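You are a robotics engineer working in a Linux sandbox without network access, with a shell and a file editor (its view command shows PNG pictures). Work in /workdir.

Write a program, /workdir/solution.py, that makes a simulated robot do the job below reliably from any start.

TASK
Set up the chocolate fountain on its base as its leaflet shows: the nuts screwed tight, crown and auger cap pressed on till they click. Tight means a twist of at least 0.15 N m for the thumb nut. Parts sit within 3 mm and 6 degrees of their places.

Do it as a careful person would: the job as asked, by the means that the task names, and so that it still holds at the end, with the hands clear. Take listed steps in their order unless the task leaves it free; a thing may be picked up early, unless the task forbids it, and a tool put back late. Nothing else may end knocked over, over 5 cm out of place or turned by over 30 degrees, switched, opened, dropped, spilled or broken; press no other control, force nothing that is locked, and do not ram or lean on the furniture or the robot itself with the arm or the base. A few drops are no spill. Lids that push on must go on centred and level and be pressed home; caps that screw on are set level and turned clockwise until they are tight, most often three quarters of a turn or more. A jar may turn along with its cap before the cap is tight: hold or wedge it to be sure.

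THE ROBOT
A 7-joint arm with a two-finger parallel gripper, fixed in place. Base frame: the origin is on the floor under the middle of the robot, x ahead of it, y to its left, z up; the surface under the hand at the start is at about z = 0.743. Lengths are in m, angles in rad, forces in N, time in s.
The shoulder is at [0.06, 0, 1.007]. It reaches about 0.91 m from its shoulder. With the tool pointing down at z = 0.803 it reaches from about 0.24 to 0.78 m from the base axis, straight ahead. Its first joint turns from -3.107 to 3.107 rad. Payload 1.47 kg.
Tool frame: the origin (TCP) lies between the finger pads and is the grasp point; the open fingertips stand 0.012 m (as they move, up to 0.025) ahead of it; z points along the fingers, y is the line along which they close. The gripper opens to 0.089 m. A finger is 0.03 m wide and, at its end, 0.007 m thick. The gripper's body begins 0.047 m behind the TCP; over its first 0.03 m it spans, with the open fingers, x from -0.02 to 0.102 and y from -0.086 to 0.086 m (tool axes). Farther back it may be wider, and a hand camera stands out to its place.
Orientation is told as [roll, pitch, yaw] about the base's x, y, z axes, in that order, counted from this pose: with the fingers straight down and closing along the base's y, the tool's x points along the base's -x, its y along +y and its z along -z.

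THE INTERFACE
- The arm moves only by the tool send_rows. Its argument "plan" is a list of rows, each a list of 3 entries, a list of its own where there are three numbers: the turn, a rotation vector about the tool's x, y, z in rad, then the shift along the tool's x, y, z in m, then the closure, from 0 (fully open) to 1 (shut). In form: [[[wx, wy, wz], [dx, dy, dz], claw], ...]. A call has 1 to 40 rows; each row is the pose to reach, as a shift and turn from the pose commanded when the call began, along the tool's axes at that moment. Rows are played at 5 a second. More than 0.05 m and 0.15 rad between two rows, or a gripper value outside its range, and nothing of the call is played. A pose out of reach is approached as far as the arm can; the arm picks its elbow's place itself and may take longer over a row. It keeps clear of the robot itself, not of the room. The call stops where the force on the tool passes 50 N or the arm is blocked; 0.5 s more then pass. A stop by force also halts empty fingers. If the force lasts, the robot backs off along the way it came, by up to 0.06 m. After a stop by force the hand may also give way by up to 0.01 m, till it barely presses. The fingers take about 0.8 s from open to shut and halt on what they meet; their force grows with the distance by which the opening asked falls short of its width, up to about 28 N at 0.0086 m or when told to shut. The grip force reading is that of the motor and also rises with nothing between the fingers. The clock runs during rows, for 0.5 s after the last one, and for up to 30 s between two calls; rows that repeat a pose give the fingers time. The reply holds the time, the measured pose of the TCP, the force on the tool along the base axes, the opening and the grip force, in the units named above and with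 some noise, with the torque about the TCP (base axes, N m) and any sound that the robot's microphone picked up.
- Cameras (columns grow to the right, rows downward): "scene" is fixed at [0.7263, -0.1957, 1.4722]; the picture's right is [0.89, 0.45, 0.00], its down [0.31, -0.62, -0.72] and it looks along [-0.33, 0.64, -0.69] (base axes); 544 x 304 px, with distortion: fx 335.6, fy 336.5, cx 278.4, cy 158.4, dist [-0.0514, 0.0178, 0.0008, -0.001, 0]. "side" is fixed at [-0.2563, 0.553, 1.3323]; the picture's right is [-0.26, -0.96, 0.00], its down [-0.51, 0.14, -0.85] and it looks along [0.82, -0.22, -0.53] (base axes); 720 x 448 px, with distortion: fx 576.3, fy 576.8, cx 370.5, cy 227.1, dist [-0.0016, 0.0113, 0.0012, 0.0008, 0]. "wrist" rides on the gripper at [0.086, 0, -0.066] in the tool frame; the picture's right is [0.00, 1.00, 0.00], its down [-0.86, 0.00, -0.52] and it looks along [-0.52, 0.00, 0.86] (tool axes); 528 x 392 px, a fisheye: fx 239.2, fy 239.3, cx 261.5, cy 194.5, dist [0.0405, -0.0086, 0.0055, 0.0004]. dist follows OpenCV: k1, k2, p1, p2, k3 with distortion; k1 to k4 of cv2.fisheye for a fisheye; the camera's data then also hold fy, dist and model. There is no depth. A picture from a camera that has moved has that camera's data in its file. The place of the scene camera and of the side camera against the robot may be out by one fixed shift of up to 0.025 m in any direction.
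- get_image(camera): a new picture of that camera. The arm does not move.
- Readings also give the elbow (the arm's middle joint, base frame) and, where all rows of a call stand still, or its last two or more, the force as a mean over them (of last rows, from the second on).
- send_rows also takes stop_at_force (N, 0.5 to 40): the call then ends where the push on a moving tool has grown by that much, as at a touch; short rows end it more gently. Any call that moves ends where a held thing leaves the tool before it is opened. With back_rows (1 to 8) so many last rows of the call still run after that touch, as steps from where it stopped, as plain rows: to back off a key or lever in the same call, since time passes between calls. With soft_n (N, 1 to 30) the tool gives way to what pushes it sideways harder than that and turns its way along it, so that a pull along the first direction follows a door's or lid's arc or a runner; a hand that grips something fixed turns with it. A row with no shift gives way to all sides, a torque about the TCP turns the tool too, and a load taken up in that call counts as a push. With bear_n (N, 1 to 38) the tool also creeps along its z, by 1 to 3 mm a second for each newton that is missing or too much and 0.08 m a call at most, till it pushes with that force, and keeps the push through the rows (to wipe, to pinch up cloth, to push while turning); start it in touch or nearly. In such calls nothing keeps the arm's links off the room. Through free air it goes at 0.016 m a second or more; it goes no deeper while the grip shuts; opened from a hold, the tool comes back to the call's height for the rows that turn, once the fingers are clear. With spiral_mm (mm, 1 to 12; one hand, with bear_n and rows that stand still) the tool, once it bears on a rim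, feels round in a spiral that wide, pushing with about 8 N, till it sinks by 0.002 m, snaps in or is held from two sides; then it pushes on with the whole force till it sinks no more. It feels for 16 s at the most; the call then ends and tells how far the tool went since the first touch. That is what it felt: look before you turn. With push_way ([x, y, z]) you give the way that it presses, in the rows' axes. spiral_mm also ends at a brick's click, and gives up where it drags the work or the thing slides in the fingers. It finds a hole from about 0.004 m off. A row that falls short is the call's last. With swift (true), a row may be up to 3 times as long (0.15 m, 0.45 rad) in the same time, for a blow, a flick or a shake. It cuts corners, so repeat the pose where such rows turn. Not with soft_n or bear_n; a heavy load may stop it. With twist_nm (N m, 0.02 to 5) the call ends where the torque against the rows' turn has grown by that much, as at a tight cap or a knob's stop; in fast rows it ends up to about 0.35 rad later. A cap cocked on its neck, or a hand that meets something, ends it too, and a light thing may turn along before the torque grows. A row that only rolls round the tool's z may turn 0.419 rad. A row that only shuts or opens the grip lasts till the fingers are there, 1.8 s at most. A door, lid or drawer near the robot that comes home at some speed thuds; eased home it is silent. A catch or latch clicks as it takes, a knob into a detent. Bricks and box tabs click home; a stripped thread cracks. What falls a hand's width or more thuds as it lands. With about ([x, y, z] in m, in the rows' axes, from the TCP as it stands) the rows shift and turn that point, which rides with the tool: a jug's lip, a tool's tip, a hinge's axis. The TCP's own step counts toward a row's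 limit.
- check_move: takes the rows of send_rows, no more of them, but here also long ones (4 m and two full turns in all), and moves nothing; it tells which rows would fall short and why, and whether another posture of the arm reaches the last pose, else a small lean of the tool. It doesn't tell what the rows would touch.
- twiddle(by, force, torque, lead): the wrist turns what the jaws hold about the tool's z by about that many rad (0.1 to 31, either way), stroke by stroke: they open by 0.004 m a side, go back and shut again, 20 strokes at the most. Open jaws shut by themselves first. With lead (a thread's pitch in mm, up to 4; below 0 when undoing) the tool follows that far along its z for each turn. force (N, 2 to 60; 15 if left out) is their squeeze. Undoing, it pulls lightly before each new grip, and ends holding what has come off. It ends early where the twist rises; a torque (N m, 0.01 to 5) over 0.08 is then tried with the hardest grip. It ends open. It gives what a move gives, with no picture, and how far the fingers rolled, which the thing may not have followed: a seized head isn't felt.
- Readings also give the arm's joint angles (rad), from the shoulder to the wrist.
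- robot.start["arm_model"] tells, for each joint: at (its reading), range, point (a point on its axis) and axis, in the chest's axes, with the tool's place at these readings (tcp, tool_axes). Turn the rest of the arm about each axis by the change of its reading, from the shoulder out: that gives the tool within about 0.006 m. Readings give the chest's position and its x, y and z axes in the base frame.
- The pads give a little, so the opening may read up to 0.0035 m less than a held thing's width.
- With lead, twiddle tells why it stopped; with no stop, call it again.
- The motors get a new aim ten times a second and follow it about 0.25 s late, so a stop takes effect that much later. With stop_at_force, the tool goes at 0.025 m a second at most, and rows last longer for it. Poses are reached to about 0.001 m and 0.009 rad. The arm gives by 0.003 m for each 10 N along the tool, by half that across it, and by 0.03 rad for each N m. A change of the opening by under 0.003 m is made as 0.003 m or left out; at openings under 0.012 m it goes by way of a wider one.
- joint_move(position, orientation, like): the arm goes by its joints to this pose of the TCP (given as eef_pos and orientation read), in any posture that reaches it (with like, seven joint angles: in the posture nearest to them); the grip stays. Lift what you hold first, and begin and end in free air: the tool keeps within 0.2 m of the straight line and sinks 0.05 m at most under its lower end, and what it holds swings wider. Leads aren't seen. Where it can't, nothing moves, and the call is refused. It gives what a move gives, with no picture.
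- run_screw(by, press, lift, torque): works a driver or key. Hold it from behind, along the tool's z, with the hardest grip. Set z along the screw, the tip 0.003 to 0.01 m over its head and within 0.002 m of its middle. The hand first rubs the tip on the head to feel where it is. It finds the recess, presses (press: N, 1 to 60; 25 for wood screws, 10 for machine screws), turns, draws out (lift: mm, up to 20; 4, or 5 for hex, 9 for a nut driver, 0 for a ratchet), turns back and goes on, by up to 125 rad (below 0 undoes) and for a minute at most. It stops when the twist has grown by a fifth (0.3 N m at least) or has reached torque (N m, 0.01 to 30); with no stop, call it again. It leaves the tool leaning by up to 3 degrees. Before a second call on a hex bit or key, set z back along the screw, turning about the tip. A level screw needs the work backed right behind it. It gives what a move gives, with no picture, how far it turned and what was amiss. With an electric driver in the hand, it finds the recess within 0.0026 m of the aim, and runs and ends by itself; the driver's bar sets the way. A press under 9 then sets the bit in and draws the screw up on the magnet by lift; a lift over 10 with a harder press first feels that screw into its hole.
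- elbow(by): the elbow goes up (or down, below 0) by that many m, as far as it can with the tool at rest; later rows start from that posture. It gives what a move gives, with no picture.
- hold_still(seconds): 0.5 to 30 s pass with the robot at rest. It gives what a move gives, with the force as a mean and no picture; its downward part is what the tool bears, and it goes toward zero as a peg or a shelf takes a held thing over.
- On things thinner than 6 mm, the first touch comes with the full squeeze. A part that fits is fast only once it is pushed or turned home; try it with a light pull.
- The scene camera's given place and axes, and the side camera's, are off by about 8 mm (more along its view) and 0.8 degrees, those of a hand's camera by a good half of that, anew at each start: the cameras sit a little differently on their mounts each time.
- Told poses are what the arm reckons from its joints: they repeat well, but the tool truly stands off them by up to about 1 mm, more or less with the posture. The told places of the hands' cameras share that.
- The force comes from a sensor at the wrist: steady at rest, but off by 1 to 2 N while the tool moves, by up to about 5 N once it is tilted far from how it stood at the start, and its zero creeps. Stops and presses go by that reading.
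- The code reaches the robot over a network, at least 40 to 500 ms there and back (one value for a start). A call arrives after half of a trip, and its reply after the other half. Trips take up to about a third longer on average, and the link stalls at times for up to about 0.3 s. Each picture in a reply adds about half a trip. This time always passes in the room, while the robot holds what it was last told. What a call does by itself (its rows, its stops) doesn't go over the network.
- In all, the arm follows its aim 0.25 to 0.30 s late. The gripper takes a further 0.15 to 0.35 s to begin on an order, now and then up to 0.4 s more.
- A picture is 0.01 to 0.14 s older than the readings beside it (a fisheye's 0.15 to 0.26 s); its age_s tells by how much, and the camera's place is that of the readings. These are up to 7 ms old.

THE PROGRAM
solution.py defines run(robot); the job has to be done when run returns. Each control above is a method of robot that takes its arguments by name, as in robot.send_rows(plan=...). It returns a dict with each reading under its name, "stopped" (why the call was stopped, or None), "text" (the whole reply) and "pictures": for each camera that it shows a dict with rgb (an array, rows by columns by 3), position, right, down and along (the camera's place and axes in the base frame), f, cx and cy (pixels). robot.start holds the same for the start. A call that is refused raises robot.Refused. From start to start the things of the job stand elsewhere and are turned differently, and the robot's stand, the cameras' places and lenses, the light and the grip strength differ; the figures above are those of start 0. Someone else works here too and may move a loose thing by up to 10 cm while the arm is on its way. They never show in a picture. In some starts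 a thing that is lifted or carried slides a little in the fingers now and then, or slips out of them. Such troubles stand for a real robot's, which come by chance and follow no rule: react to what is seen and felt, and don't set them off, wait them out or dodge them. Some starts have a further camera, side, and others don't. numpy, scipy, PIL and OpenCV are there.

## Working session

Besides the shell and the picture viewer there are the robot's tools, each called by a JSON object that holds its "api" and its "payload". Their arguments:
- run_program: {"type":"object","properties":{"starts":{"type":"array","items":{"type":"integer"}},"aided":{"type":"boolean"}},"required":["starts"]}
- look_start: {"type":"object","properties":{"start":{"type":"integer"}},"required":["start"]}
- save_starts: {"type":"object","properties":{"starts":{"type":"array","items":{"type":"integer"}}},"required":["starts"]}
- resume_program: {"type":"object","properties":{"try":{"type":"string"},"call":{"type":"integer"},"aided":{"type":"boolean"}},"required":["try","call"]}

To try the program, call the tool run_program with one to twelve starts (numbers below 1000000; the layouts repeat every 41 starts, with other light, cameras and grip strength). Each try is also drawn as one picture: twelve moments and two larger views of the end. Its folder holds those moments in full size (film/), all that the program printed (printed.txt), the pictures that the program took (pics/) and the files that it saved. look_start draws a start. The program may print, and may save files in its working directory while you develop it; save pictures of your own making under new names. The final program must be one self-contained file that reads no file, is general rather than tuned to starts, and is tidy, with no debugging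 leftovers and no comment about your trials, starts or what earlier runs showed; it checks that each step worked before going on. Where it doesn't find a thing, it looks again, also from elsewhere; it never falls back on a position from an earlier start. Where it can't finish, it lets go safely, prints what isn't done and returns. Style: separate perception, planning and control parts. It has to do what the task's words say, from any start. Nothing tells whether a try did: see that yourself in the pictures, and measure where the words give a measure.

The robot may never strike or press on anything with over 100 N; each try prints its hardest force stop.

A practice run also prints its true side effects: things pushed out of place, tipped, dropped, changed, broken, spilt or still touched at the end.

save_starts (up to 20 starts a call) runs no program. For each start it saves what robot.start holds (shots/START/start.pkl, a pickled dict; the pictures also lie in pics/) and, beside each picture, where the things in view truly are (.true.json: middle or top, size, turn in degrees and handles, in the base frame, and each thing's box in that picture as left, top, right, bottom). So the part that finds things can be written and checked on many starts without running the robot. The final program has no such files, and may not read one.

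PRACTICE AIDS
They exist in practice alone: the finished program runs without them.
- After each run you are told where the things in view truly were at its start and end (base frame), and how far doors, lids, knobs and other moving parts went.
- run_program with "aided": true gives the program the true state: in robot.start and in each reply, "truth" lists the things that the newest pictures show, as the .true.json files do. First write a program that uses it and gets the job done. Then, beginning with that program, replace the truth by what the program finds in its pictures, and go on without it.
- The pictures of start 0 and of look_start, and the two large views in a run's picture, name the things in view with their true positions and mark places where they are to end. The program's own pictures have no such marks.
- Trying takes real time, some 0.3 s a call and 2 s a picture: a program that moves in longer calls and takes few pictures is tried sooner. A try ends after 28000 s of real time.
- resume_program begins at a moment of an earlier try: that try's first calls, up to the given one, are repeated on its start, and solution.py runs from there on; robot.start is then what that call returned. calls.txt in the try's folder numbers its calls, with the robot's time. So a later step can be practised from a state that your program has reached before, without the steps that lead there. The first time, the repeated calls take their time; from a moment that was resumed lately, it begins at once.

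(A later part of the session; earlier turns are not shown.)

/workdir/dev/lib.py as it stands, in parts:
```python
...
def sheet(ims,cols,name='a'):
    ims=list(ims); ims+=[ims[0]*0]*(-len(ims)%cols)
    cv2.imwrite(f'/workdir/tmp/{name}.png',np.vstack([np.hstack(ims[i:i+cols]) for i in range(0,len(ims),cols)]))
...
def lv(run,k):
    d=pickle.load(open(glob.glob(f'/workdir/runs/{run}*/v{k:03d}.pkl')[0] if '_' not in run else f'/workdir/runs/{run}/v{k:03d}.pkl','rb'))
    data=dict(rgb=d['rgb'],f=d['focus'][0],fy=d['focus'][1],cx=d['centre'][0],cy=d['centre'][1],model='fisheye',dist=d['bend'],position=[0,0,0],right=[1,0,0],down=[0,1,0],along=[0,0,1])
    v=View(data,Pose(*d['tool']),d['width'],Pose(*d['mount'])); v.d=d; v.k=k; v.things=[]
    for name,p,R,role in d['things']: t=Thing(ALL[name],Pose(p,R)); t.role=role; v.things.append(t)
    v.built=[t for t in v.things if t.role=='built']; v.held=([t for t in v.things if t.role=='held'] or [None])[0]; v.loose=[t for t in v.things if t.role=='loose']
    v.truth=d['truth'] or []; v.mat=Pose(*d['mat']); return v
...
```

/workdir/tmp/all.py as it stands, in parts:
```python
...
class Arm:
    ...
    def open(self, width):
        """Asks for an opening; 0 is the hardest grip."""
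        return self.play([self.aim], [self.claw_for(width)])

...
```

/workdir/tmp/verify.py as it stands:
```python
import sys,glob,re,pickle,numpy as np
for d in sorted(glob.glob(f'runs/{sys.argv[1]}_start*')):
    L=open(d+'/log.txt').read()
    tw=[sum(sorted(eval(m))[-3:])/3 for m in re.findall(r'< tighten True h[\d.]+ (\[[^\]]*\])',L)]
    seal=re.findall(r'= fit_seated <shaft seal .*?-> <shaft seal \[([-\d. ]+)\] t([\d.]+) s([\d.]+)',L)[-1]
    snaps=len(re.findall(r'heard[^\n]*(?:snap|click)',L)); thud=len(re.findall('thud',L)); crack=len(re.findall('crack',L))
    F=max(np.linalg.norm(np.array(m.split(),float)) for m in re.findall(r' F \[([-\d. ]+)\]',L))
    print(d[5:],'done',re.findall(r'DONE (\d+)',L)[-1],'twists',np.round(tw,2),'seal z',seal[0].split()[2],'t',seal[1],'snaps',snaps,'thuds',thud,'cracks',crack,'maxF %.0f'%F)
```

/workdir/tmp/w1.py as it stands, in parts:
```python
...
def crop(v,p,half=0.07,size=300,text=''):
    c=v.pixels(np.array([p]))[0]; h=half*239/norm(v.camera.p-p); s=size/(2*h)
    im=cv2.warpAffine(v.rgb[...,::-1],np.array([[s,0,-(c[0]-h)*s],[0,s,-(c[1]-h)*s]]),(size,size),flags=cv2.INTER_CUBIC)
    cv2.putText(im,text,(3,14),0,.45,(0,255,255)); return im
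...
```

```bash
cd /workdir && python3 tmp/verify.py 039 | head -20; dev/L 039_start84 | head -120
```

```text
039_start82 done 12 twists [0.26 0.23 0.22] seal z 815.6 t 0.2 snaps 1 thuds 1 cracks 0 maxF 27
039_start83 done 13 twists [0.28 0.25 0.24] seal z 815.3 t 0.8 snaps 2 thuds 0 cracks 0 maxF 26
039_start84 done 13 twists [0.25 0.28 0.24] seal z 814.7 t 0.6 snaps 2 thuds 0 cracks 0 maxF 25
039_start85 done 13 twists [0.24 0.27 0.23] seal z 815.7 t 0.7 snaps 2 thuds 0 cracks 0 maxF 30
039_start86 done 13 twists [0.25 0.25 0.23] seal z 814.9 t 0.2 snaps 2 thuds 0 cracks 0 maxF 26
039_start87 done 13 twists [0.23 0.23 0.27] seal z 815. t 0.4 snaps 2 thuds 0 cracks 0 maxF 25
039_start88 done 13 twists [0.24 0.27 0.26] seal z 815.7 t 0.5 snaps 2 thuds 0 cracks 0 maxF 29
039_start89 done 13 twists [0.24 0.23 0.26] seal z 815.3 t 0.1 snaps 2 thuds 0 cracks 0 maxF 24
039_start90 done 13 twists [0.25 0.24 0.25] seal z 816.2 t 0.4 snaps 2 thuds 0 cracks 0 maxF 24
039_start91 done 13 twists [0.26 0.21 0.27] seal z 815.5 t 0.2 snaps 2 thuds 0 cracks 0 maxF 28
039_start92 done 5 twists [0.24 0.25] seal z 816.4 t 0.1 snaps 0 thuds 0 cracks 0 maxF 24
039_start95 done 13 twists [0.25 0.19 0.25] seal z 816.3 t 0.1 snaps 2 thuds 0 cracks 0 maxF 16
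 0 0.0 > fit_next
 0 0.0 > survey [shaft seal auger tower thumb nut thumb nut thumb nut crumb screen largest tier large tier small tier smallest tier crown auger cap]
 19 31.6 < survey [<base [504.7 426.8 814.7] t0.0 y16.1 s0.62> <tower [260. 502.4 743.2] t0.1 y41.9 s0.55> <crumb screen [172.7 409.8 742.9] t0.2 s0.57> <largest tier [665.2 279.1 741.8] t0.6 s
 19 31.6 > pick <shaft seal [413.7 520.3 742.8] t0.1 s0.82> seat[504.7 426.8 814.7]
 19 31.6 > come_down P[413.7 520.4 839.7]h120/0 0.0350
 22 64.5 < come_down cpu0
 25 67.6 = refit <shaft seal [413.7 520.3 742.8] t0.1 s0.82> -> <shaft seal [413.8 519.9 742.9] t1.7 s0.82> True
 28 71.8 = refit <shaft seal [413.8 519.9 742.9] t1.7 s0.82> -> <shaft seal [414. 519.9 742.7] t2.0 s0.54> True
 30 76.5 > close_on <<run_path>.Grip object at 0x7ff225568830>
 32 81.7 < close_on True cpu0
 35 84.9 = fit_held <shaft seal [414. 520.4 781.9] t1.9 s0.54> -> <shaft seal [414.2 520.2 782.1] t1.8 s0.35> 0.3514
 35 84.9 > bring seat[504.7 426.8 814.7]
 36 88.1 > lower_to seat[504.7 426.8 814.7] 0.0300
 36 88.1 < lower_to h 30.4 cpu0
 39 90.6 = fit_held <shaft seal [505.1 427.1 845.2] t0.2 s0.35> -> <shaft seal [505.1 427.1 845. ] t0.8 s0.42> 0.4207
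 39 90.6 = fit_fountain <base [504.7 426.8 814.7] t0.0 y16.1 s0.62> -> <base [504.7 427.2 815. ] t0.0 y16.7 s0.62> 0.5468
 40 92.2 > lower_to seat[504.7 427.2 815. ] -0.0020 0.0150 [0.0]
 101 169.0 TROUBLE lower_to the shaft seal cannot be held over its place
 101 169.0 > recover
 102 170.7 > lift_clear
 103 171.8 < lift_clear cpu0
 105 172.9 > refind_fountain
 111 186.8 = fit_fountain <base [504.7 427.2 815. ] t0.0 y16.2 s0.62> -> <base [504.6 427. 815. ] t0.0 y16.5 s0.62> 0.6098
 111 186.8 = fit_fountain <base [504.6 427. 815. ] t0.0 y16.2 s0.62> -> <base [504.6 426.9 814.9] t0.0 y16.6 s0.62> 0.6070
 111 186.8 < refind_fountain cpu3
 111 186.8 > put_down
 113 196.2 > release 0.0400
 115 199.0 < put_down cpu0
 115 199.0 < recover cpu3
 115 199.0 > fit_next
 115 199.0 > survey [shaft seal auger tower thumb nut thumb nut thumb nut crumb screen largest tier large tier small tier smallest tier crown auger cap]
 132 227.6 = fit_fountain <base [504.6 427. 815. ] t0.0 y16.5 s0.62> -> <base [504.6 426.8 814.7] t0.0 y16.1 s0.62> 0.6141
 132 227.6 = fit_fountain <base [504.6 426.8 815. ] t0.0 y16.5 s0.62> -> <base [504.6 426.8 814.7] t0.0 y16.1 s0.62> 0.6138
 151 290.3 = fit_fountain <base [504.6 426.8 814.7] t0.0 y16.1 s0.62> -> <base [504.5 426.8 814.6] t0.0 y16.0 s0.62> 0.5657
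 151 290.3 = fit_fountain <base [504.5 426.8 814.7] t0.0 y16.1 s0.62> -> <base [504.5 426.8 814.6] t0.0 y16.0 s0.62> 0.5653
 151 290.3 < survey [<base [504.5 426.8 814.6] t0.0 y16.0 s0.62> <tower [259.7 502.2 743. ] t0.1 y42.2 s0.53> <crumb screen [172.7 409.5 742.8] t0.4 s0.61> <smallest tier [366.2 253.9 743. ] t0.3 
 151 290.3 > fallen_onto seat[504.5 426.8 814.6]
 151 290.3 < fallen_onto cpu0
 151 290.3 TROUBLE fit_next the shaft seal is not to be found
 151 290.3 > recover
 154 321.9 < recover cpu0
 154 321.9 > fit_next
 154 321.9 > survey [shaft seal auger tower thumb nut thumb nut thumb nut crumb screen largest tier large tier small tier smallest tier crown auger cap]
 172 351.3 = fit_fountain <base [504.5 426.8 814.6] t0.0 y16.0 s0.62> -> <base [504.4 426.9 814.8] t0.0 y16.1 s0.62> 0.5956
 172 351.3 = fit_fountain <base [504.4 426.9 814.6] t0.0 y16.0 s0.62> -> <base [504.4 426.9 814.8] t0.0 y16.1 s0.62> 0.5958
 185 394.3 = fit_fountain <base [504.4 426.9 814.8] t0.0 y16.1 s0.62> -> <base [504.4 426.9 814.8] t0.0 y16.1 s0.62> 0.5812
 185 394.3 = fit_fountain <base [504.4 426.9 814.8] t0.0 y16.1 s0.62> -> <base [504.4 426.9 814.8] t0.0 y16.1 s0.62> 0.5815
 185 394.3 < survey [<base [504.4 426.9 814.8] t0.0 y16.1 s0.62> <tower [259.9 502.2 743.4] t0.1 y42.2 s0.52> <crumb screen [172.8 409.5 743.1] t0.5 s0.60> <small tier [483. 222.2 742.5] t0.3 s0.
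 185 394.3 > fallen_onto seat[504.4 426.9 814.8]
 185 394.3 < fallen_onto cpu0
 185 394.3 TROUBLE fit_next the shaft seal is not to be found
 185 394.3 > recover
 188 423.9 < recover cpu0
 188 423.9 > fit_next
 188 423.9 > survey [shaft seal auger tower thumb nut thumb nut thumb nut crumb screen largest tier large tier small tier smallest tier crown auger cap]
 205 452.2 = fit_fountain <base [504.4 426.9 814.8] t0.0 y16.1 s0.62> -> <base [504.4 427.3 814.3] t0.0 y16.1 s0.62> 0.5727
 205 452.2 = fit_fountain <base [504.5 427.3 814.8] t0.0 y16.1 s0.62> -> <base [504.4 427.3 814.3] t0.0 y16.1 s0.62> 0.5726
 226 510.0 = fit_fountain <base [504.4 427.3 814.3] t0.0 y16.1 s0.62> -> <base [504.6 427. 814.3] t0.0 y15.9 s0.62> 0.5932
 226 510.0 = fit_fountain <base [504.6 427. 814.3] t0.0 y16.1 s0.62> -> <base [504.6 427. 814.3] t0.0 y15.9 s0.62> 0.5934
 226 510.0 < survey [<base [504.6 427. 814.3] t0.0 y15.9 s0.62> <tower [259.8 502.2 742.9] t0.0 y42.3 s0.50> <crumb screen [172.4 409.5 742.9] t0.3 s0.63> <smallest tier [366.1 254. 743. ] t0.3 
 226 510.0 > fallen_onto seat[504.6 427. 814.3]
 226 510.0 < fallen_onto cpu0
 226 510.0 TROUBLE fit_next the shaft seal is not to be found
 226 510.0 > recover
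 229 542.9 < recover cpu0
 229 542.9 > fit_next
 229 542.9 > survey [shaft seal auger tower thumb nut thumb nut thumb nut crumb screen largest tier large tier small tier smallest tier crown auger cap]
 246 570.1 = fit_fountain <base [504.6 427. 814.3] t0.0 y15.9 s0.62> -> <base [504.5 426.9 814.8] t0.0 y15.9 s0.62> 0.6170
 246 570.1 = fit_fountain <base [504.5 426.9 814.3] t0.0 y15.9 s0.62> -> <base [504.5 426.9 814.8] t0.0 y15.9 s0.62> 0.6170
 257 623.4 > untangle
 259 630.1 < untangle cpu0
 273 656.5 = fit_fountain <base [504.5 426.9 814.8] t0.0 y15.9 s0.62> -> <base [504.4 426.9 815. ] t0.0 y16.5 s0.62> 0.5820
 273 656.5 = fit_fountain <base [504.4 426.9 814.8] t0.0 y15.9 s0.62> -> <base [504.4 426.9 815. ] t0.0 y16.5 s0.62> 0.5824
 273 656.5 < survey [<base [504.4 426.9 815. ] t0.0 y16.5 s0.62> <tower [259.7 502. 743. ] t0.1 y42.1 s0.52> <crumb screen [172.8 409.4 742.9] t0.3 s0.63> <crown [295.9 346.4 743.3] t0.3 s0.77> <
 273 656.5 > fallen_onto seat[504.4 426.9 815. ]
 273 656.5 < fallen_onto cpu0
 273 656.5 TROUBLE fit_next the shaft seal is not to be found
 273 656.5 > recover
 276 690.2 < recover cpu0
 276 690.2 > fit_next
 276 690.2 > survey [shaft seal auger tower thumb nut thumb nut thumb nut crumb screen largest tier large tier small tier smallest tier crown auger cap]
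 299 730.0 = fit_fountain <base [504.4 426.9 815. ] t0.0 y16.5 s0.62> -> <base [504.5 426.8 814.8] t0.0 y15.8 s0.62> 0.5936
 299 730.0 = fit_fountain <base [504.5 426.8 815. ] t0.0 y16.5 s0.62> -> <base [504.5 426.8 814.8] t0.0 y15.8 s0.62> 0.5941
 318 795.9 = fit_fountain <base [504.5 426.8 814.8] t0.0 y15.8 s0.62> -> <base [504.6 426.6 815.1] t0.0 y16.1 s0.62> 0.6150
 318 795.9 = fit_fountain <base [504.6 426.6 814.8] t0.0 y15.8 s0.62> -> <base [504.6 426.6 815.1] t0.0 y16.1 s0.62> 0.6150
 318 795.9 < survey [<base [504.6 426.6 815.1] t0.0 y16.1 s0.62> <tower [260. 502.2 742.9] t0.1 y42.1 s0.52> <crumb screen [172.7 409.4 743.2] t0.3 s0.64> <smallest tier [365.9 253.8 743.3] t0.6 
 318 795.9 > fallen_onto seat[504.6 426.6 815.1]
 318 795.9 < fallen_onto cpu0
 318 795.9 > pick <shaft seal [505.6 423.4 835.6] t114.8 s0.46> seat[504.6 426.6 815.1]
 318 795.9 > come_down P[496.4 440.9 921.9]h118/20 0.0350
 318 795.9 < come_down cpu0
 321 831.4 = refit <shaft seal [505.6 423.4 835.6] t114.8 s0.46> -> <shaft seal [504.9 420.1 834.8] t89.0 s0.47> True
 324 835.5 = refit <shaft seal [504.9 420.1 834.8] t89.0 s0.47> -> <shaft seal [504.9 420.1 834.8] t89.0 s0.00> False
 324 835.5 TROUBLE pick the shaft seal is no longer where it was
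 324 835.5 > recover
 327 840.9 < recover cpu0
 327 840.9 > fit_next
 327 840.9 > survey [shaft seal auger tower thumb nut thumb nut thumb nut crumb screen largest tier large tier small tier smallest tier crown auger cap]
 348 877.0 = fit_fountain <base [504.6 426.6 815.1] t0.0 y16.1 s0.62> -> <base [504.6 427. 814.7] t0.0 y16.1 s0.62> 0.6147
 348 877.0 = fit_fountain <base [504.6 427. 815.1] t0.0 y16.1 s0.62> -> <base [504.6 427. 814.7] t0.0 y16.1 s0.62> 0.6148
 367 934.0 = fit_fountain <base [504.6 427. 814.7] t0.0 y16.1 s0.62> -> <base [504.5 426.7 815.1] t0.0 y16.1 s0.62> 0.6216
 367 934.0 = fit_fountain <base [504.5 426.7 814.7] t0.0 y16.1 s0.62> -> <base [504.5 426.7 815.1] t0.0 y16.1 s0.62> 0.6207
 367 934.0 < survey [<base [504.5 426.7 815.1] t0.0 y16.1 s0.62> <tower [260. 502.2 743. ] t0.0 y42.4 s0.50> <crumb screen [172.8 409.3 743.3] t0.6 s0.63> <smallest tier [365.9 254.1 743.1] t0.4 
 367 934.0 > fallen_onto seat[504.5 426.7 815.1]
 367 934.0 < fallen_onto cpu0
 367 934.0 > pick <shaft seal [501.6 431.7 831.9] t69.0 s0.47> seat[504.5 426.7 815.1]
 367 934.0 > come_down P[506.7 420.1 919.7]h-66/0 0.0350
 367 934.0 < come_down cpu0
 370 968.8 = refit <shaft seal [501.6 431.7 831.9] t69.0 s0.47> -> <shaft seal [504.1 429.1 827.4] t18.2 s0.66> True
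 373 973.3 = refit <shaft seal [504.1 429.1 827.4] t18.2 s0.66> -> <shaft seal [505.2 427.2 830.4] t19.4 s0.59> True
 375 978.4 > close_on <<run_path>.Grip object at 0x7ff225568830>
 377 983.3 < close_on True cpu0
 380 986.5 = fit_held <shaft seal [505.1 427.4 870.5] t19.3 s0.59> -> <shaft seal [505.3 427.2 870. ] t19.3 s0.47> 0.4716
 380 986.5 > lift_clear
 381 987.9 < lift_clear cpu0
 381 987.9 > bring seat[504.5 426.7 815.1]
 382 990.3 > lower_to seat[504.5 426.7 815.1] 0.0300
 382 990.3 < lower_to h 29.9 cpu0
 385 992.7 = fit_held <shaft seal [504.5 427.1 845. ] t0.2 s0.47> -> <shaft seal [504.4 427.1 844.8] t0.3 s0.46> 0.4632
 385 992.7 = fit_fountain <base [504.5 426.7 815.1] t0.0 y16.1 s0.62> -> <base [504.9 427.3 815.2] t0.0 y16.4 s0.62> 0.5857
```

```bash
cd /workdir && W=130 dev/L 039_start84 36 116 | grep -v '[<>] ' | cut -c1-110 | head -75; dev/L 039_start84 | sed -n '121,175p' | grep -v fit_fountain | cut -c1-170
```

```text
 36 88.1 . send 10 [505. 427.2 872. ] F [-0.1 -0.2 0. ] T0.00 h-74.1 w 19.5 g 3 q [ 0.6 0.6 0.2 1.5 -0.1 1. -1
 37 89.4 . send 3 [504.9 427.3 872.2] F [-0.4 -0.4 -0.1] T0.00 h-74.1 w 19.5 g 3 q [ 0.6 0.6 0.2 1.5 -0.1 1. -
 38 90.6 . hold 0 [504.9 427.3 872.1] F [-0.4 -0.1 0.1] T0.00 h-74.1 w 19.5 g 3 q [ 0.6 0.6 0.2 1.5 -0.1 1. -1
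 39 90.6 view 9
 40 92.2 . send 3 [504.6 428.3 872.1] F [-0.3 0.3 -0.1] T0.00 h-73.6 w 19.5 g 4 q [ 0.6 0.6 0.2 1.5 -0.1 1.1 -
 41 94.2 . send 13 {'stop_at_force': 4.0} [505.1 428.1 858. ] F [ 1.5 1.1 -5.8] T0.00 h-73.6 w 20.4 g 5 q [ 0.
 42 95.3 . send 2 [505.2 428.4 864.6] F [-0.1 0.1 0. ] T0.01 h-73.6 w 20.4 g 4 q [ 0.6 0.6 0.2 1.5 -0.1 1. -1.
 43 96.6 . send 3 [505.5 427.9 867.8] F [-0.1 -0.2 0.2] T0.01 h-73.8 w 20.4 g 5 q [ 0.6 0.6 0.2 1.5 -0.1 1.1 -
 44 97.8 . send 3 [505.2 427. 864.8] F [ 0. -0.3 0.2] T0.00 h-73.8 w 20.4 g 4 q [ 0.6 0.6 0.2 1.5 -0.1 1. -1. 
 45 99.3 . send 11 {'stop_at_force': 4.0} [505.7 427.7 859.4] F [0.5 0.7 0. ] T0.00 h-73.8 w 20.4 g 5 q [ 0.6 
 46 100.4 . send 2 [505.5 427.3 859.8] F [ 0.4 -0.1 -5.4] T-0.01 h-73.8 w 20.4 g 5 q [ 0.6 0.6 0.2 1.5 -0.1 1.
 47 101.7 . send 3 [505.5 427.3 859.8] F [ 0. -3.3 -2.5] T0.02 h-73.9 w 20.4 g 5 q [ 0.6 0.6 0.2 1.5 -0.1 1. -
 48 103.0 . send 3 [505.5 427.6 859.8] F [-0.9 -4.6 -2. ] T0.01 h-74.0 w 20.4 g 4 q [ 0.6 0.6 0.2 1.5 -0.1 1. 
 49 104.2 . send 3 [505.6 427.8 859.8] F [ 0.3 -4.6 -2. ] T0.01 h-74.2 w 20.4 g 5 q [ 0.6 0.6 0.2 1.5 -0.1 1. 
 50 105.5 . send 3 [505.4 428.6 860.2] F [ 1.2 -4.1 -2.4] T0.01 h-74.2 w 20.4 g 4 q [ 0.6 0.6 0.2 1.5 -0.1 1. 
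 51 106.7 . send 9 {'stop_at_force': 4.0} [505.5 428.7 860.5] F [-1. -1.4 -1. ] T0.01 h-74.2 w 20.4 g 5 q [ 0.
 52 107.8 . send 2 [505.5 428.9 863.2] F [0. 0. 0.1] T-0.01 h-74.2 w 20.4 g 5 q [ 0.6 0.6 0.2 1.5 -0.1 1. -1. 
 53 109.1 . send 3 [503.4 426.9 862.7] F [-0.2 0.1 -0.1] T0.00 h-74.2 w 20.4 g 5 q [ 0.6 0.6 0.2 1.5 -0.1 1. -
 54 110.3 . send 3 [503.9 426.8 862.9] F [-0.1 -0.2 -0.1] T0.00 h-73.9 w 20.4 g 5 q [ 0.6 0.6 0.2 1.5 -0.1 1. 
 55 111.6 . send 10 {'stop_at_force': 4.0} [504.4 427.4 859.8] F [0.3 0.2 0.1] T0.00 h-73.9 w 20.4 g 4 q [ 0.6
 56 112.7 . send 2 [504.4 427.4 859.8] F [ 1.6 1.8 -4.6] T0.00 h-73.9 w 20.4 g 5 q [ 0.6 0.6 0.2 1.5 -0.1 1. -
 57 114.0 . send 3 [504.6 427.6 859.8] F [-3.3 -3.6 1.2] T0.00 h-73.9 w 20.4 g 5 q [ 0.6 0.6 0.2 1.5 -0.1 1. -
 58 115.3 . send 3 [504.6 427.6 859.8] F [-3.3 -3.3 1.3] T-0.01 h-73.9 w 20.4 g 5 q [ 0.6 0.6 0.2 1.5 -0.1 1. 
 59 116.5 . send 3 [504.6 428.2 860. ] F [-4. -4.3 2.1] T-0.01 h-73.9 w 20.4 g 4 q [ 0.6 0.6 0.2 1.5 -0.1 1. -
 60 117.8 . send 3 [505.2 428.4 859.5] F [-3.7 -3.5 1.3] T-0.01 h-74.0 w 20.4 g 5 q [ 0.6 0.6 0.2 1.5 -0.1 1. 
 61 119.0 . send 9 {'stop_at_force': 4.0} [505.3 428.5 859.5] F [-1.9 -2.6 1. ] T0.01 h-74.0 w 20.4 g 5 q [ 0.
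 62 120.1 . send 2 [505.4 428.5 859.5] F [-2.7 -2.9 -2.4] T0.00 h-74.0 w 20.4 g 5 q [ 0.6 0.6 0.2 1.5 -0.1 1. 
 63 121.3 . send 3 [505.3 428.4 859.5] F [-0.2 -2.7 0.2] T0.01 h-74.1 w 20.4 g 4 q [ 0.6 0.6 0.2 1.5 -0.1 1. -
 64 122.6 . send 3 [505. 428.4 859.5] F [ 2.5 -0.5 -0.8] T0.00 h-73.6 w 20.4 g 5 q [ 0.6 0.6 0.2 1.5 -0.1 1. -
 65 123.9 . send 3 [505. 428.5 859.5] F [ 2.8 -1. -1.2] T0.01 h-73.7 w 20.4 g 5 q [ 0.6 0.6 0.2 1.5 -0.1 1. -1
 66 125.2 . send 3 [504.1 428.4 859.8] F [ 4.3 0. -1.5] T0.01 h-73.7 w 20.4 g 5 q [ 0.6 0.6 0.2 1.5 -0.1 1. -1
 67 126.5 . send 9 {'stop_at_force': 4.0} [504. 428.4 859.7] F [ 2.6 -0.6 -0.8] T0.01 h-73.7 w 20.4 g 5 q [ 0.
 68 127.5 . send 2 [503.5 428.6 861.9] F [ 4.5 0.6 -2.6] T0.00 h-73.8 w 20.4 g 5 q [ 0.6 0.6 0.2 1.5 -0.1 1. -
 69 128.8 . send 3 [503.5 428.5 862. ] F [ 2.1 1.6 -1.1] T0.00 h-74.1 w 20.4 g 5 q [ 0.6 0.6 0.2 1.5 -0.1 1. -
 70 130.1 . send 3 [503.8 427. 862.5] F [-0.8 2.7 1.5] T0.00 h-74.1 w 20.4 g 5 q [ 0.6 0.6 0.2 1.5 -0.1 1. -1.
 71 131.4 . send 3 [503.9 426.9 862.4] F [-1. 2.8 1.7] T0.00 h-73.5 w 20.4 g 4 q [ 0.6 0.6 0.2 1.5 -0.1 1. -1.
 72 132.7 . send 3 [504.1 427.1 862.3] F [-1.7 3.1 1.7] T0.01 h-73.8 w 20.4 g 4 q [ 0.6 0.6 0.2 1.5 -0.1 1. -1
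 73 134.0 . send 10 {'stop_at_force': 4.0} [505.2 426.2 858.4] F [-0.4 1.4 0.9] T0.01 h-73.9 w 20.4 g 5 q [ 0.
 74 135.1 . send 2 [505.2 426.2 858.4] F [ 1.1 4.4 -4.2] T0.00 h-73.8 w 20.4 g 5 q [ 0.6 0.6 0.2 1.5 -0.1 1. -
 75 136.3 . send 3 [505.3 426.4 858.4] F [-4.2 -1. 1.9] T0.00 h-73.8 w 20.4 g 5 q [ 0.6 0.6 0.2 1.5 -0.1 1. -1
 76 137.6 . send 3 [505.7 426.6 858.3] F [-6. -4.1 3.5] T0.01 h-73.9 w 20.4 g 5 q [ 0.6 0.6 0.2 1.5 -0.1 1.1 -
 77 138.9 . send 3 [506.3 427.3 857.9] F [-6.9 -5.1 3.2] T0.04 h-73.8 w 20.4 g 5 q [ 0.6 0.6 0.2 1.5 -0.1 1. -
 78 140.2 . send 3 [506.3 427.5 857.7] F [-7.1 -5.9 2.8] T0.04 h-74.3 w 20.4 g 4 q [ 0.6 0.6 0.2 1.5 -0.1 1. -
 79 141.4 . send 8 {'stop_at_force': 4.0} [506. 427.1 857.6] F [-0.8 -0.7 0.7] T0.01 h-74.3 w 20.4 g 4 q [ 0.6
 80 142.5 . send 2 [506. 427.2 857.7] F [-0.5 -1.6 -5.4] T0.01 h-74.3 w 20.4 g 4 q [ 0.6 0.6 0.2 1.5 -0.1 1. -
 81 143.8 . send 3 [505.8 427.2 857.7] F [ 0.6 -3.8 -3.5] T0.01 h-74.1 w 20.4 g 4 q [ 0.6 0.6 0.2 1.5 -0.1 1. 
 82 145.0 . send 3 [505.5 427.5 857.8] F [ 3.8 -5.4 -3.5] T0.01 h-74.2 w 20.4 g 4 q [ 0.6 0.6 0.2 1.5 -0.1 1. 
 83 146.3 . send 3 [503.3 428.9 858.8] F [ 4.9 -5. -2.8] T0.02 h-74.1 w 20.4 g 5 q [ 0.6 0.6 0.2 1.5 -0.1 1. -
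 84 147.6 . send 3 [503.3 429. 858.9] F [ 3.5 -6.9 -1.1] T0.01 h-74.1 w 20.4 g 4 q [ 0.6 0.6 0.2 1.5 -0.1 1. -
 85 149.0 . send 9 {'stop_at_force': 4.0} [502.9 430.8 858. ] F [-0.8 0.7 -3.1] T0.00 h-74.0 w 20.4 g 4 q [ 0.
 86 150.1 . send 2 [503.3 429.9 859.4] F [ 0.2 1.1 -5.7] T0.01 h-74.0 w 20.4 g 5 q [ 0.6 0.6 0.2 1.5 -0.1 1. -
 87 151.3 . send 3 [503.1 429.7 860.4] F [-0.1 5.2 -3.3] T0.01 h-73.8 w 20.4 g 4 q [ 0.6 0.6 0.2 1.5 -0.1 1. -
 88 152.6 . send 3 [503.8 427.6 860.6] F [-0.4 6.6 -2.6] T0.02 h-73.5 w 20.4 g 4 q [ 0.6 0.6 0.2 1.5 -0.1 1. -
 89 153.9 . send 3 [503.9 427.1 860.6] F [ 0.5 8. -1.3] T0.01 h-74.1 w 20.4 g 4 q [ 0.6 0.6 0.2 1.5 -0.1 1. -1
 90 155.2 . send 3 [503.9 427.1 860.7] F [ 0.5 8.5 -1.4] T0.02 h-74.1 w 20.4 g 5 q [ 0.6 0.6 0.2 1.5 -0.1 1. -
 91 156.4 . send 9 {'stop_at_force': 4.0} [504.4 425.9 859.6] F [-0.3 -2.8 -2.4] T-0.01 h-74.2 w 20.4 g 5 q [ 
 92 157.4 . send 2 [504.7 427. 863.7] F [-0.2 -3.4 -1.1] T-0.01 h-74.1 w 20.4 g 5 q [ 0.6 0.6 0.2 1.5 -0.1 1. 
 93 158.7 . send 3 [504.9 427.4 863.8] F [-1.1 -6.7 -1.9] T0.00 h-74.2 w 20.4 g 4 q [ 0.6 0.6 0.2 1.5 -0.1 1. 
 94 160.0 . send 3 [504.8 430.6 864.6] F [-1.1 -5.5 -1.5] T-0.01 h-73.7 w 20.4 g 5 q [ 0.6 0.6 0.2 1.5 -0.1 1.
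 95 161.3 . send 3 [504.8 430.5 864.7] F [-1.6 -4.8 0. ] T0.00 h-73.7 w 20.4 g 5 q [ 0.6 0.6 0.2 1.5 -0.1 1. -
 96 162.6 . send 3 [504.8 430.5 864.7] F [-1.8 -4.5 0.2] T-0.01 h-73.7 w 20.4 g 5 q [ 0.6 0.6 0.2 1.5 -0.1 1. 
 97 163.8 . send 11 {'stop_at_force': 4.0} [504.4 431.4 865.1] F [-0.7 0.4 0.4] T0.02 h-73.6 w 20.4 g 5 q [ 0.
 98 164.8 . send 2 [505. 430.9 865.7] F [-0.7 0.4 -0.9] T0.01 h-73.7 w 20.4 g 5 q [ 0.6 0.6 0.2 1.5 -0.1 1.1 -
 99 166.1 . send 3 [503.6 429.5 865.9] F [ 1.4 2.8 -0.3] T0.00 h-74.2 w 20.4 g 5 q [ 0.6 0.6 0.2 1.5 -0.1 1. -
 100 167.4 . send 3 [503.1 428.4 866.2] F [ 2.8 5.6 -0.6] T0.03 h-73.6 w 20.4 g 5 q [ 0.6 0.6 0.2 1.5 -0.1 1. 
 101 169.0 . send 3 [502.6 425.9 866.3] F [0.7 1.2 0.2] T0.00 h-73.7 w 18.9 g 0 q [ 0.6 0.6 0.2 1.5 -0.1 1. -1
 101 169.0 TROUBLE lower_to the shaft seal cannot be held over its place
 102 170.7 . hold 0 [502.6 425.9 866.3] F [0.9 0.4 0.1] T-0.01 h-73.7 w 18.9 g 1 q [ 0.6 0.6 0.2 1.5 -0.1 1. -
 103 171.8 . send 2 [502.3 425.5 877.4] F [0. 0. 0.3] T-0.01 h-73.7 w 18.5 g 0 q [ 0.6 0.6 0.2 1.5 -0.1 1.1 -1
 104 172.9 . hold 0 [502.2 425.6 877.2] F [-0.2 -0.1 0.5] T0.00 h-73.7 w 18.5 g 0 q [ 0.6 0.6 0.2 1.5 -0.1 1.1
 105 172.9 view 10
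 106 178.5 . send 22 [ 360.3 430.3 1014. ] F [-0.5 0.2 -0.2] T-0.01 h179.1 w 18.5 g 0 q [ 1.2 -0. 0. 2.1 -0.8 
 107 179.7 . hold 0 [ 360.3 430.3 1013.9] F [-0.4 0.1 0.1] T0.00 h179.1 w 18.5 g 0 q [ 1.2 -0. 0. 2.1 -0.8 1. 
 108 179.7 view 11
 109 185.6 . send 24 [ 501.8 282.2 1014.1] F [-0.1 0.4 0.8] T-0.05 h-91.3 w 18.5 g 0 q [ 0.7 -0. -0.4 2.1 0.8 
 386 994.4 > lower_to seat[504.9 427.3 815.2] -0.0020 0.0150 [0.0]
 431 1051.9 TROUBLE lower_to the shaft seal does not go down
 431 1051.9 > recover
 432 1053.6 > lift_clear
 433 1054.9 < lift_clear cpu0
 435 1056.0 = fit_held <shaft seal [506.5 426.4 850.2] t0.3 s0.46> -> <shaft seal [508.1 421.1 850.5] t7.1 s0.27> 0.2714
 435 1056.0 > refind_fountain
 442 1070.3 < refind_fountain cpu2
 442 1070.3 < recover cpu3
 442 1070.3 > fit_next
 442 1070.3 > bring seat[504.5 427.2 815. ]
 443 1075.5 > lower_to seat[504.5 427.2 815. ] 0.0300
 443 1075.5 < lower_to h 29.3 cpu0
 446 1077.9 = fit_held <shaft seal [504.3 427.5 844.4] t0.2 s0.27> -> <shaft seal [504.4 427.1 844.5] t0.1 s0.08> 0.0753
 446 1077.9 TROUBLE bring the shaft seal is not seen square between the fingers
 446 1077.9 > recover
 447 1080.0 > lift_clear
 448 1081.1 < lift_clear cpu0
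 450 1082.3 = fit_held <shaft seal [503.9 427.5 855.1] t0.2 s0.08> -> <shaft seal [503.9 427.5 855.1] t0.2 s0.04> 0.0414
 450 1082.3 > refind_fountain
 459 1100.2 < refind_fountain cpu3
 459 1100.2 > put_down
 462 1115.8 > release 0.0400
 464 1118.6 < put_down cpu0
 464 1118.6 < recover cpu3
 464 1118.6 > fit_next
 464 1118.6 > survey [shaft seal auger tower thumb nut thumb nut thumb nut crumb screen largest tier large tier small tier smallest tier crown auger cap]
 507 1221.6 < survey [<base [504.5 426.8 815. ] t0.0 y16.0 s0.62> <tower [260. 502.3 743.2] t0.1 y42.2 s0.49> <crumb screen [172.8 409.3 742.8] t0.5 s0.63> <smallest tier
 507 1221.6 > fallen_onto seat[504.5 426.8 815. ]
 507 1221.6 < fallen_onto cpu0
 507 1221.6 > pick <shaft seal [510.1 428.3 822.1] t17.6 s0.46> seat[504.5 426.8 815. ]
 507 1221.6 > come_down P[502.3 428.7 920.7]h180/6 0.0350
 507 1221.6 < come_down cpu0
 510 1260.9 = refit <shaft seal [510.1 428.3 822.1] t17.6 s0.46> -> <shaft seal [512.9 429.5 829.6] t80.6 s0.58> True
 513 1264.9 = refit <shaft seal [512.9 429.5 829.6] t80.6 s0.58> -> <shaft seal [512.9 429.5 829.6] t80.6 s0.00> False
 513 1264.9 TROUBLE pick the shaft seal is no longer where it was
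 513 1264.9 > recover
 516 1270.2 < recover cpu0
 516 1270.2 > fit_next
 516 1270.2 > survey [shaft seal auger tower thumb nut thumb nut thumb nut crumb screen largest tier large tier small tier smallest tier crown auger cap]
 556 1366.6 < survey [<base [504.6 426.8 815.1] t0.0 y16.0 s0.62> <tower [259.8 502.6 742.8] t0.1 y42.0 s0.51> <crumb screen [172.5 409.6 742.6] t0.2 s0.64> <smallest tie
 556 1366.6 > fallen_onto seat[504.6 426.8 815.1]
 556 1366.6 < fallen_onto cpu0
```

```bash
cd /workdir && cat > tmp/s1.py <<'E'
import glob,re,numpy as np
out=[]
for d in sorted(glob.glob('runs/0[23][0-9]_start*')):
    try: L=open(d+'/log.txt').read().split('\n')
    except: continue
    if int(d[5:8]) not in (26,27,28,30,31,35,39): continue
    for i,l in enumerate(L):
        if '> lower_to' in l and '-0.0020 0.0150' in l:
            held=[x for x in L[max(0,i-14):i] if 'fit_held' in x]
            if not held: continue
            seat=np.array(re.search(r'seat\[([^\]]*)\]',l).group(1).split(),float)
            hz=float(re.search(r'-> <shaft seal \[([^\]]*)\]',held[-1]).group(1).split()[2])
            k=L.index(held[-1]); tcp=[x for x in L[k-4:k] if ' . ' in x][-1]
            tz=float(re.search(r'\[([^\]]*)\] F',tcp).group(1).split()[2]); w0=re.search(r' w (\S+) g (\S+)',tcp).groups()
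            m=L[i+1]; p=np.array(re.search(r'\[([^\]]*)\] F',m).group(1).split(),float); F=re.search(r'F \[([^\]]*)\]',m).group(1); w=re.search(r' w (\S+)',m).group(1)
            j=next(j for j in range(i,len(L)) if '< lower_to' in L[j] or 'TROUBLE' in L[j])
            out.append((p[2]-(tz-hz)-seat[2],d[5:],F,w0,w,j-i-1))
out.sort()
print(len(out),np.round([o[0] for o in out],1))
for o in out[-12:]: print(o)
print(sorted(float(o[3][0]) for o in out))
E
python3 tmp/s1.py | cut -c1-700 | head -40
```

```text
79 [ 2.4  3.4  4.5  5.4  5.4  5.5  5.5  5.6  5.6  5.7  5.7  5.7  5.8  5.8
  6.1  6.5  6.8  7.1  7.3  7.3  7.4  7.5  7.5  7.5  7.6  7.6  7.6  7.7
  7.7  7.7  7.8  7.9  7.9  8.   8.1  8.3  8.3  8.3  8.4  8.5  8.6  8.7
  9.   9.2  9.6  9.9 10.2 11.1 12.  12.6 12.6 13.1 13.2 13.6 13.8 14.
 14.  14.4 14.6 14.8 15.2 15.5 15.6 15.8 15.9 16.  16.1 16.3 16.4 16.6
 17.2 18.  18.5 18.6 19.1 19.3 19.5 19.5 19.7]
(np.float64(16.300000000000068), '026_start3', ' 0.7  1.1 -1.2', ('18.7', '3'), '20.0', 7)
(np.float64(16.40000000000009), '035_start206', '-0.1 -0.4 -1.8', ('20.1', '3'), '21.1', 5)
(np.float64(16.600000000000023), '027_start14', ' 0.  -0.1  0.7', ('22.0', '13'), '22.0', 15)
(np.float64(17.200000000000045), '027_start24', ' 0.2  0.1 -0.1', ('19.2', '3'), '20.4', 11)
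(np.float64(18.0), '039_start84', '-0.4 -0.1  0.3', ('23.1', '12'), '23.1', 10)
(np.float64(18.500000000000114), '030_start12', ' 1.7  0.6 -0.7', ('19.1', '2'), '20.3', 60)
(np.float64(18.59999999999991), '039_start84', ' 0.7  1.1 -1.1', ('20.4', '4'), '20.4', 45)
(np.float64(19.100000000000023), '027_start12', '-0.1  0.2  0. ', ('19.5', '3'), '20.3', 11)
(np.float64(19.300000000000068), '039_start91', '-0.1  0.   0. ', ('20.4', '4'), '21.6', 7)
(np.float64(19.5), '035_start221', ' 0.   0.  -0.8', ('19.9', '4'), '21.2', 10)
(np.float64(19.500000000000114), '030_start18', '0.2 0.1 0.5', ('19.4', '2'), '20.5', 7)
(np.float64(19.700000000000045), '027_start13', ' 0.   0.5 -0.5', ('19.7', '4'), '20.4', 4)
[18.7, 19.1, 19.1, 19.2, 19.2, 19.2, 19.2, 19.2, 19.2, 19.2, 19.3, 19.3, 19.4, 19.4, 19.5, 19.5, 19.5, 19.5, 19.5, 19.5, 19.5, 19.5, 19.5, 19.5, 19.6, 19.6, 19.6, 19.6, 19.6, 19.6, 19.6, 19.7, 19.7, 19.7, 19.7, 19.8, 19.8, 19.9, 19.9, 19.9, 19.9, 19.9, 19.9, 19.9, 19.9, 19.9, 20.0, 20.0, 20.0, 20.0, 20.0, 20.0, 20.0, 20.0, 20.0, 20.0, 20.0, 20.0, 20.0, 20.0, 20.1, 20.1, 20.1, 20.1, 20.1, 20.1, 20.2, 20.4, 20.4, 20.4, 20.4, 20.5, 20.5, 20.5, 20.5, 20.5, 20.5, 22.0, 23.1]
```

```bash
cd /workdir && cat > tmp/s2.py <<'E'
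exec(open('/workdir/tmp/w1.py').read().split("if __name__")[0])
run='039_start84'; p=np.array([0.5046,0.427,0.83])
L=open(f'runs/{run}/log.txt').read().split('\n')
ks=[(int(l.split()[0]),int(l.split()[-1])) for l in L if re.search(r' view \d+',l)]
sel=[k for c,k in ks if 100<c<150]+[k for c,k in ks if 319<c<326]+[k for c,k in ks if 368<c<376]+[k for c,k in ks if 432<c<460]+[k for c,k in ks if 508<c<515]
sheet([crop(lv(run,k),p,.035,170,text=str(k)) for k in sel][:35],7)
E
python3 tmp/s2.py; dev/L 039_start84 | sed -n '176,215p' | grep -v fit_fountain | cut -c1-170
```

```text
 556 1366.6 > pick <shaft seal [510. 428.1 822.5] t17.9 s0.46> seat[504.6 426.8 815.1]
 556 1366.6 > come_down P[502. 428.5 921. ]h0/6 0.0350
 556 1366.6 < come_down cpu0
 559 1401.9 = refit <shaft seal [510. 428.1 822.5] t17.9 s0.46> -> <shaft seal [501. 430.4 823.4] t18.6 s0.77> True
 562 1406.0 = refit <shaft seal [501. 430.4 823.4] t18.6 s0.77> -> <shaft seal [501.1 430. 824.1] t16.6 s0.44> True
 564 1411.3 > close_on <<run_path>.Grip object at 0x7ff225568830>
 566 1416.2 < close_on True cpu0
 569 1419.5 = fit_held <shaft seal [501.3 430.2 864.5] t16.5 s0.44> -> <shaft seal [500.2 430.2 866. ] t17.0 s0.29> 0.2947
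 569 1419.5 > lift_clear
 570 1420.8 < lift_clear cpu0
 570 1420.8 > bring seat[504.6 426.8 815.1]
 571 1423.2 > lower_to seat[504.6 426.8 815.1] 0.0300
 571 1423.2 < lower_to h 30.2 cpu0
 574 1425.7 = fit_held <shaft seal [504.8 426.4 845.3] t0.1 s0.29> -> <shaft seal [504.6 426.4 845.6] t0.0 s0.34> 0.3352
 575 1427.3 > lower_to seat[505.1 426.9 815.1] -0.0020 0.0150 [0.0]
 585 1440.9 < lower_to h 11.0 cpu0
 585 1440.9 > release
 587 1443.6 > press [0.5056, 0.4259, 0.8381] 31 
 611 1480.0 < press True cpu0
 613 1483.0 > sits <shaft seal [504.6 426.9 826. ] t0.0 s0.34> seat[505.1 426.9 815.1]
 615 1484.1 = fit_seated <shaft seal [504.6 426.9 826. ] t0.0 s0.34> -> <shaft seal [505.6 426.9 814.7] t0.6 s0.82> 0.8245
 615 1484.1 < sits True cpu0
 615 1484.1 < fit_next DONE 1 cpu57
 615 1484.1 > fit_next
 615 1484.1 > pick <auger [308.4 426.5 743.2] t0.0 y-44.3 s0.51> seat[505.2 427.4 824.9]
 615 1484.1 > come_down P[308.6 425. 965.4]h96/15 0.0390
 615 1484.1 < come_down cpu0
 618 1490.9 = refit <auger [308.4 426.5 743.2] t0.0 y-44.3 s0.51> -> <auger [308.4 425.7 743.4] t0.2 y-42.8 s0.51> True
 621 1495.0 = refit <auger [308.4 425.7 743.4] t0.2 y-42.8 s0.51> -> <auger [308.6 425.5 743.2] t0.3 y-41.2 s0.54> True
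 623 1500.3 > close_on <<run_path>.Grip object at 0x7ff22601ac10>
 624 1501.6 < close_on True cpu0
 627 1505.2 = fit_held <auger [308.3 425.8 803.2] t0.3 y-41.2 s0.54> -> <auger [308.5 426. 803.2] t0.3 y-41.2 s0.53> 0.5261
 627 1505.2 > bring seat[505.2 427.4 824.9]
 628 1509.0 > lower_to seat[505.2 427.4 824.9] 0.0200
 628 1509.0 < lower_to h 19.7 cpu0
 631 1511.4 = fit_held <auger [504.5 427.6 844.8] t0.1 y-54.0 s0.53> -> <auger [504.4 427.8 844.7] t0.2 y-54.0 s0.55> 0.5535
 632 1513.2 > feel_square seat[504.6 427.4 825.2]
```

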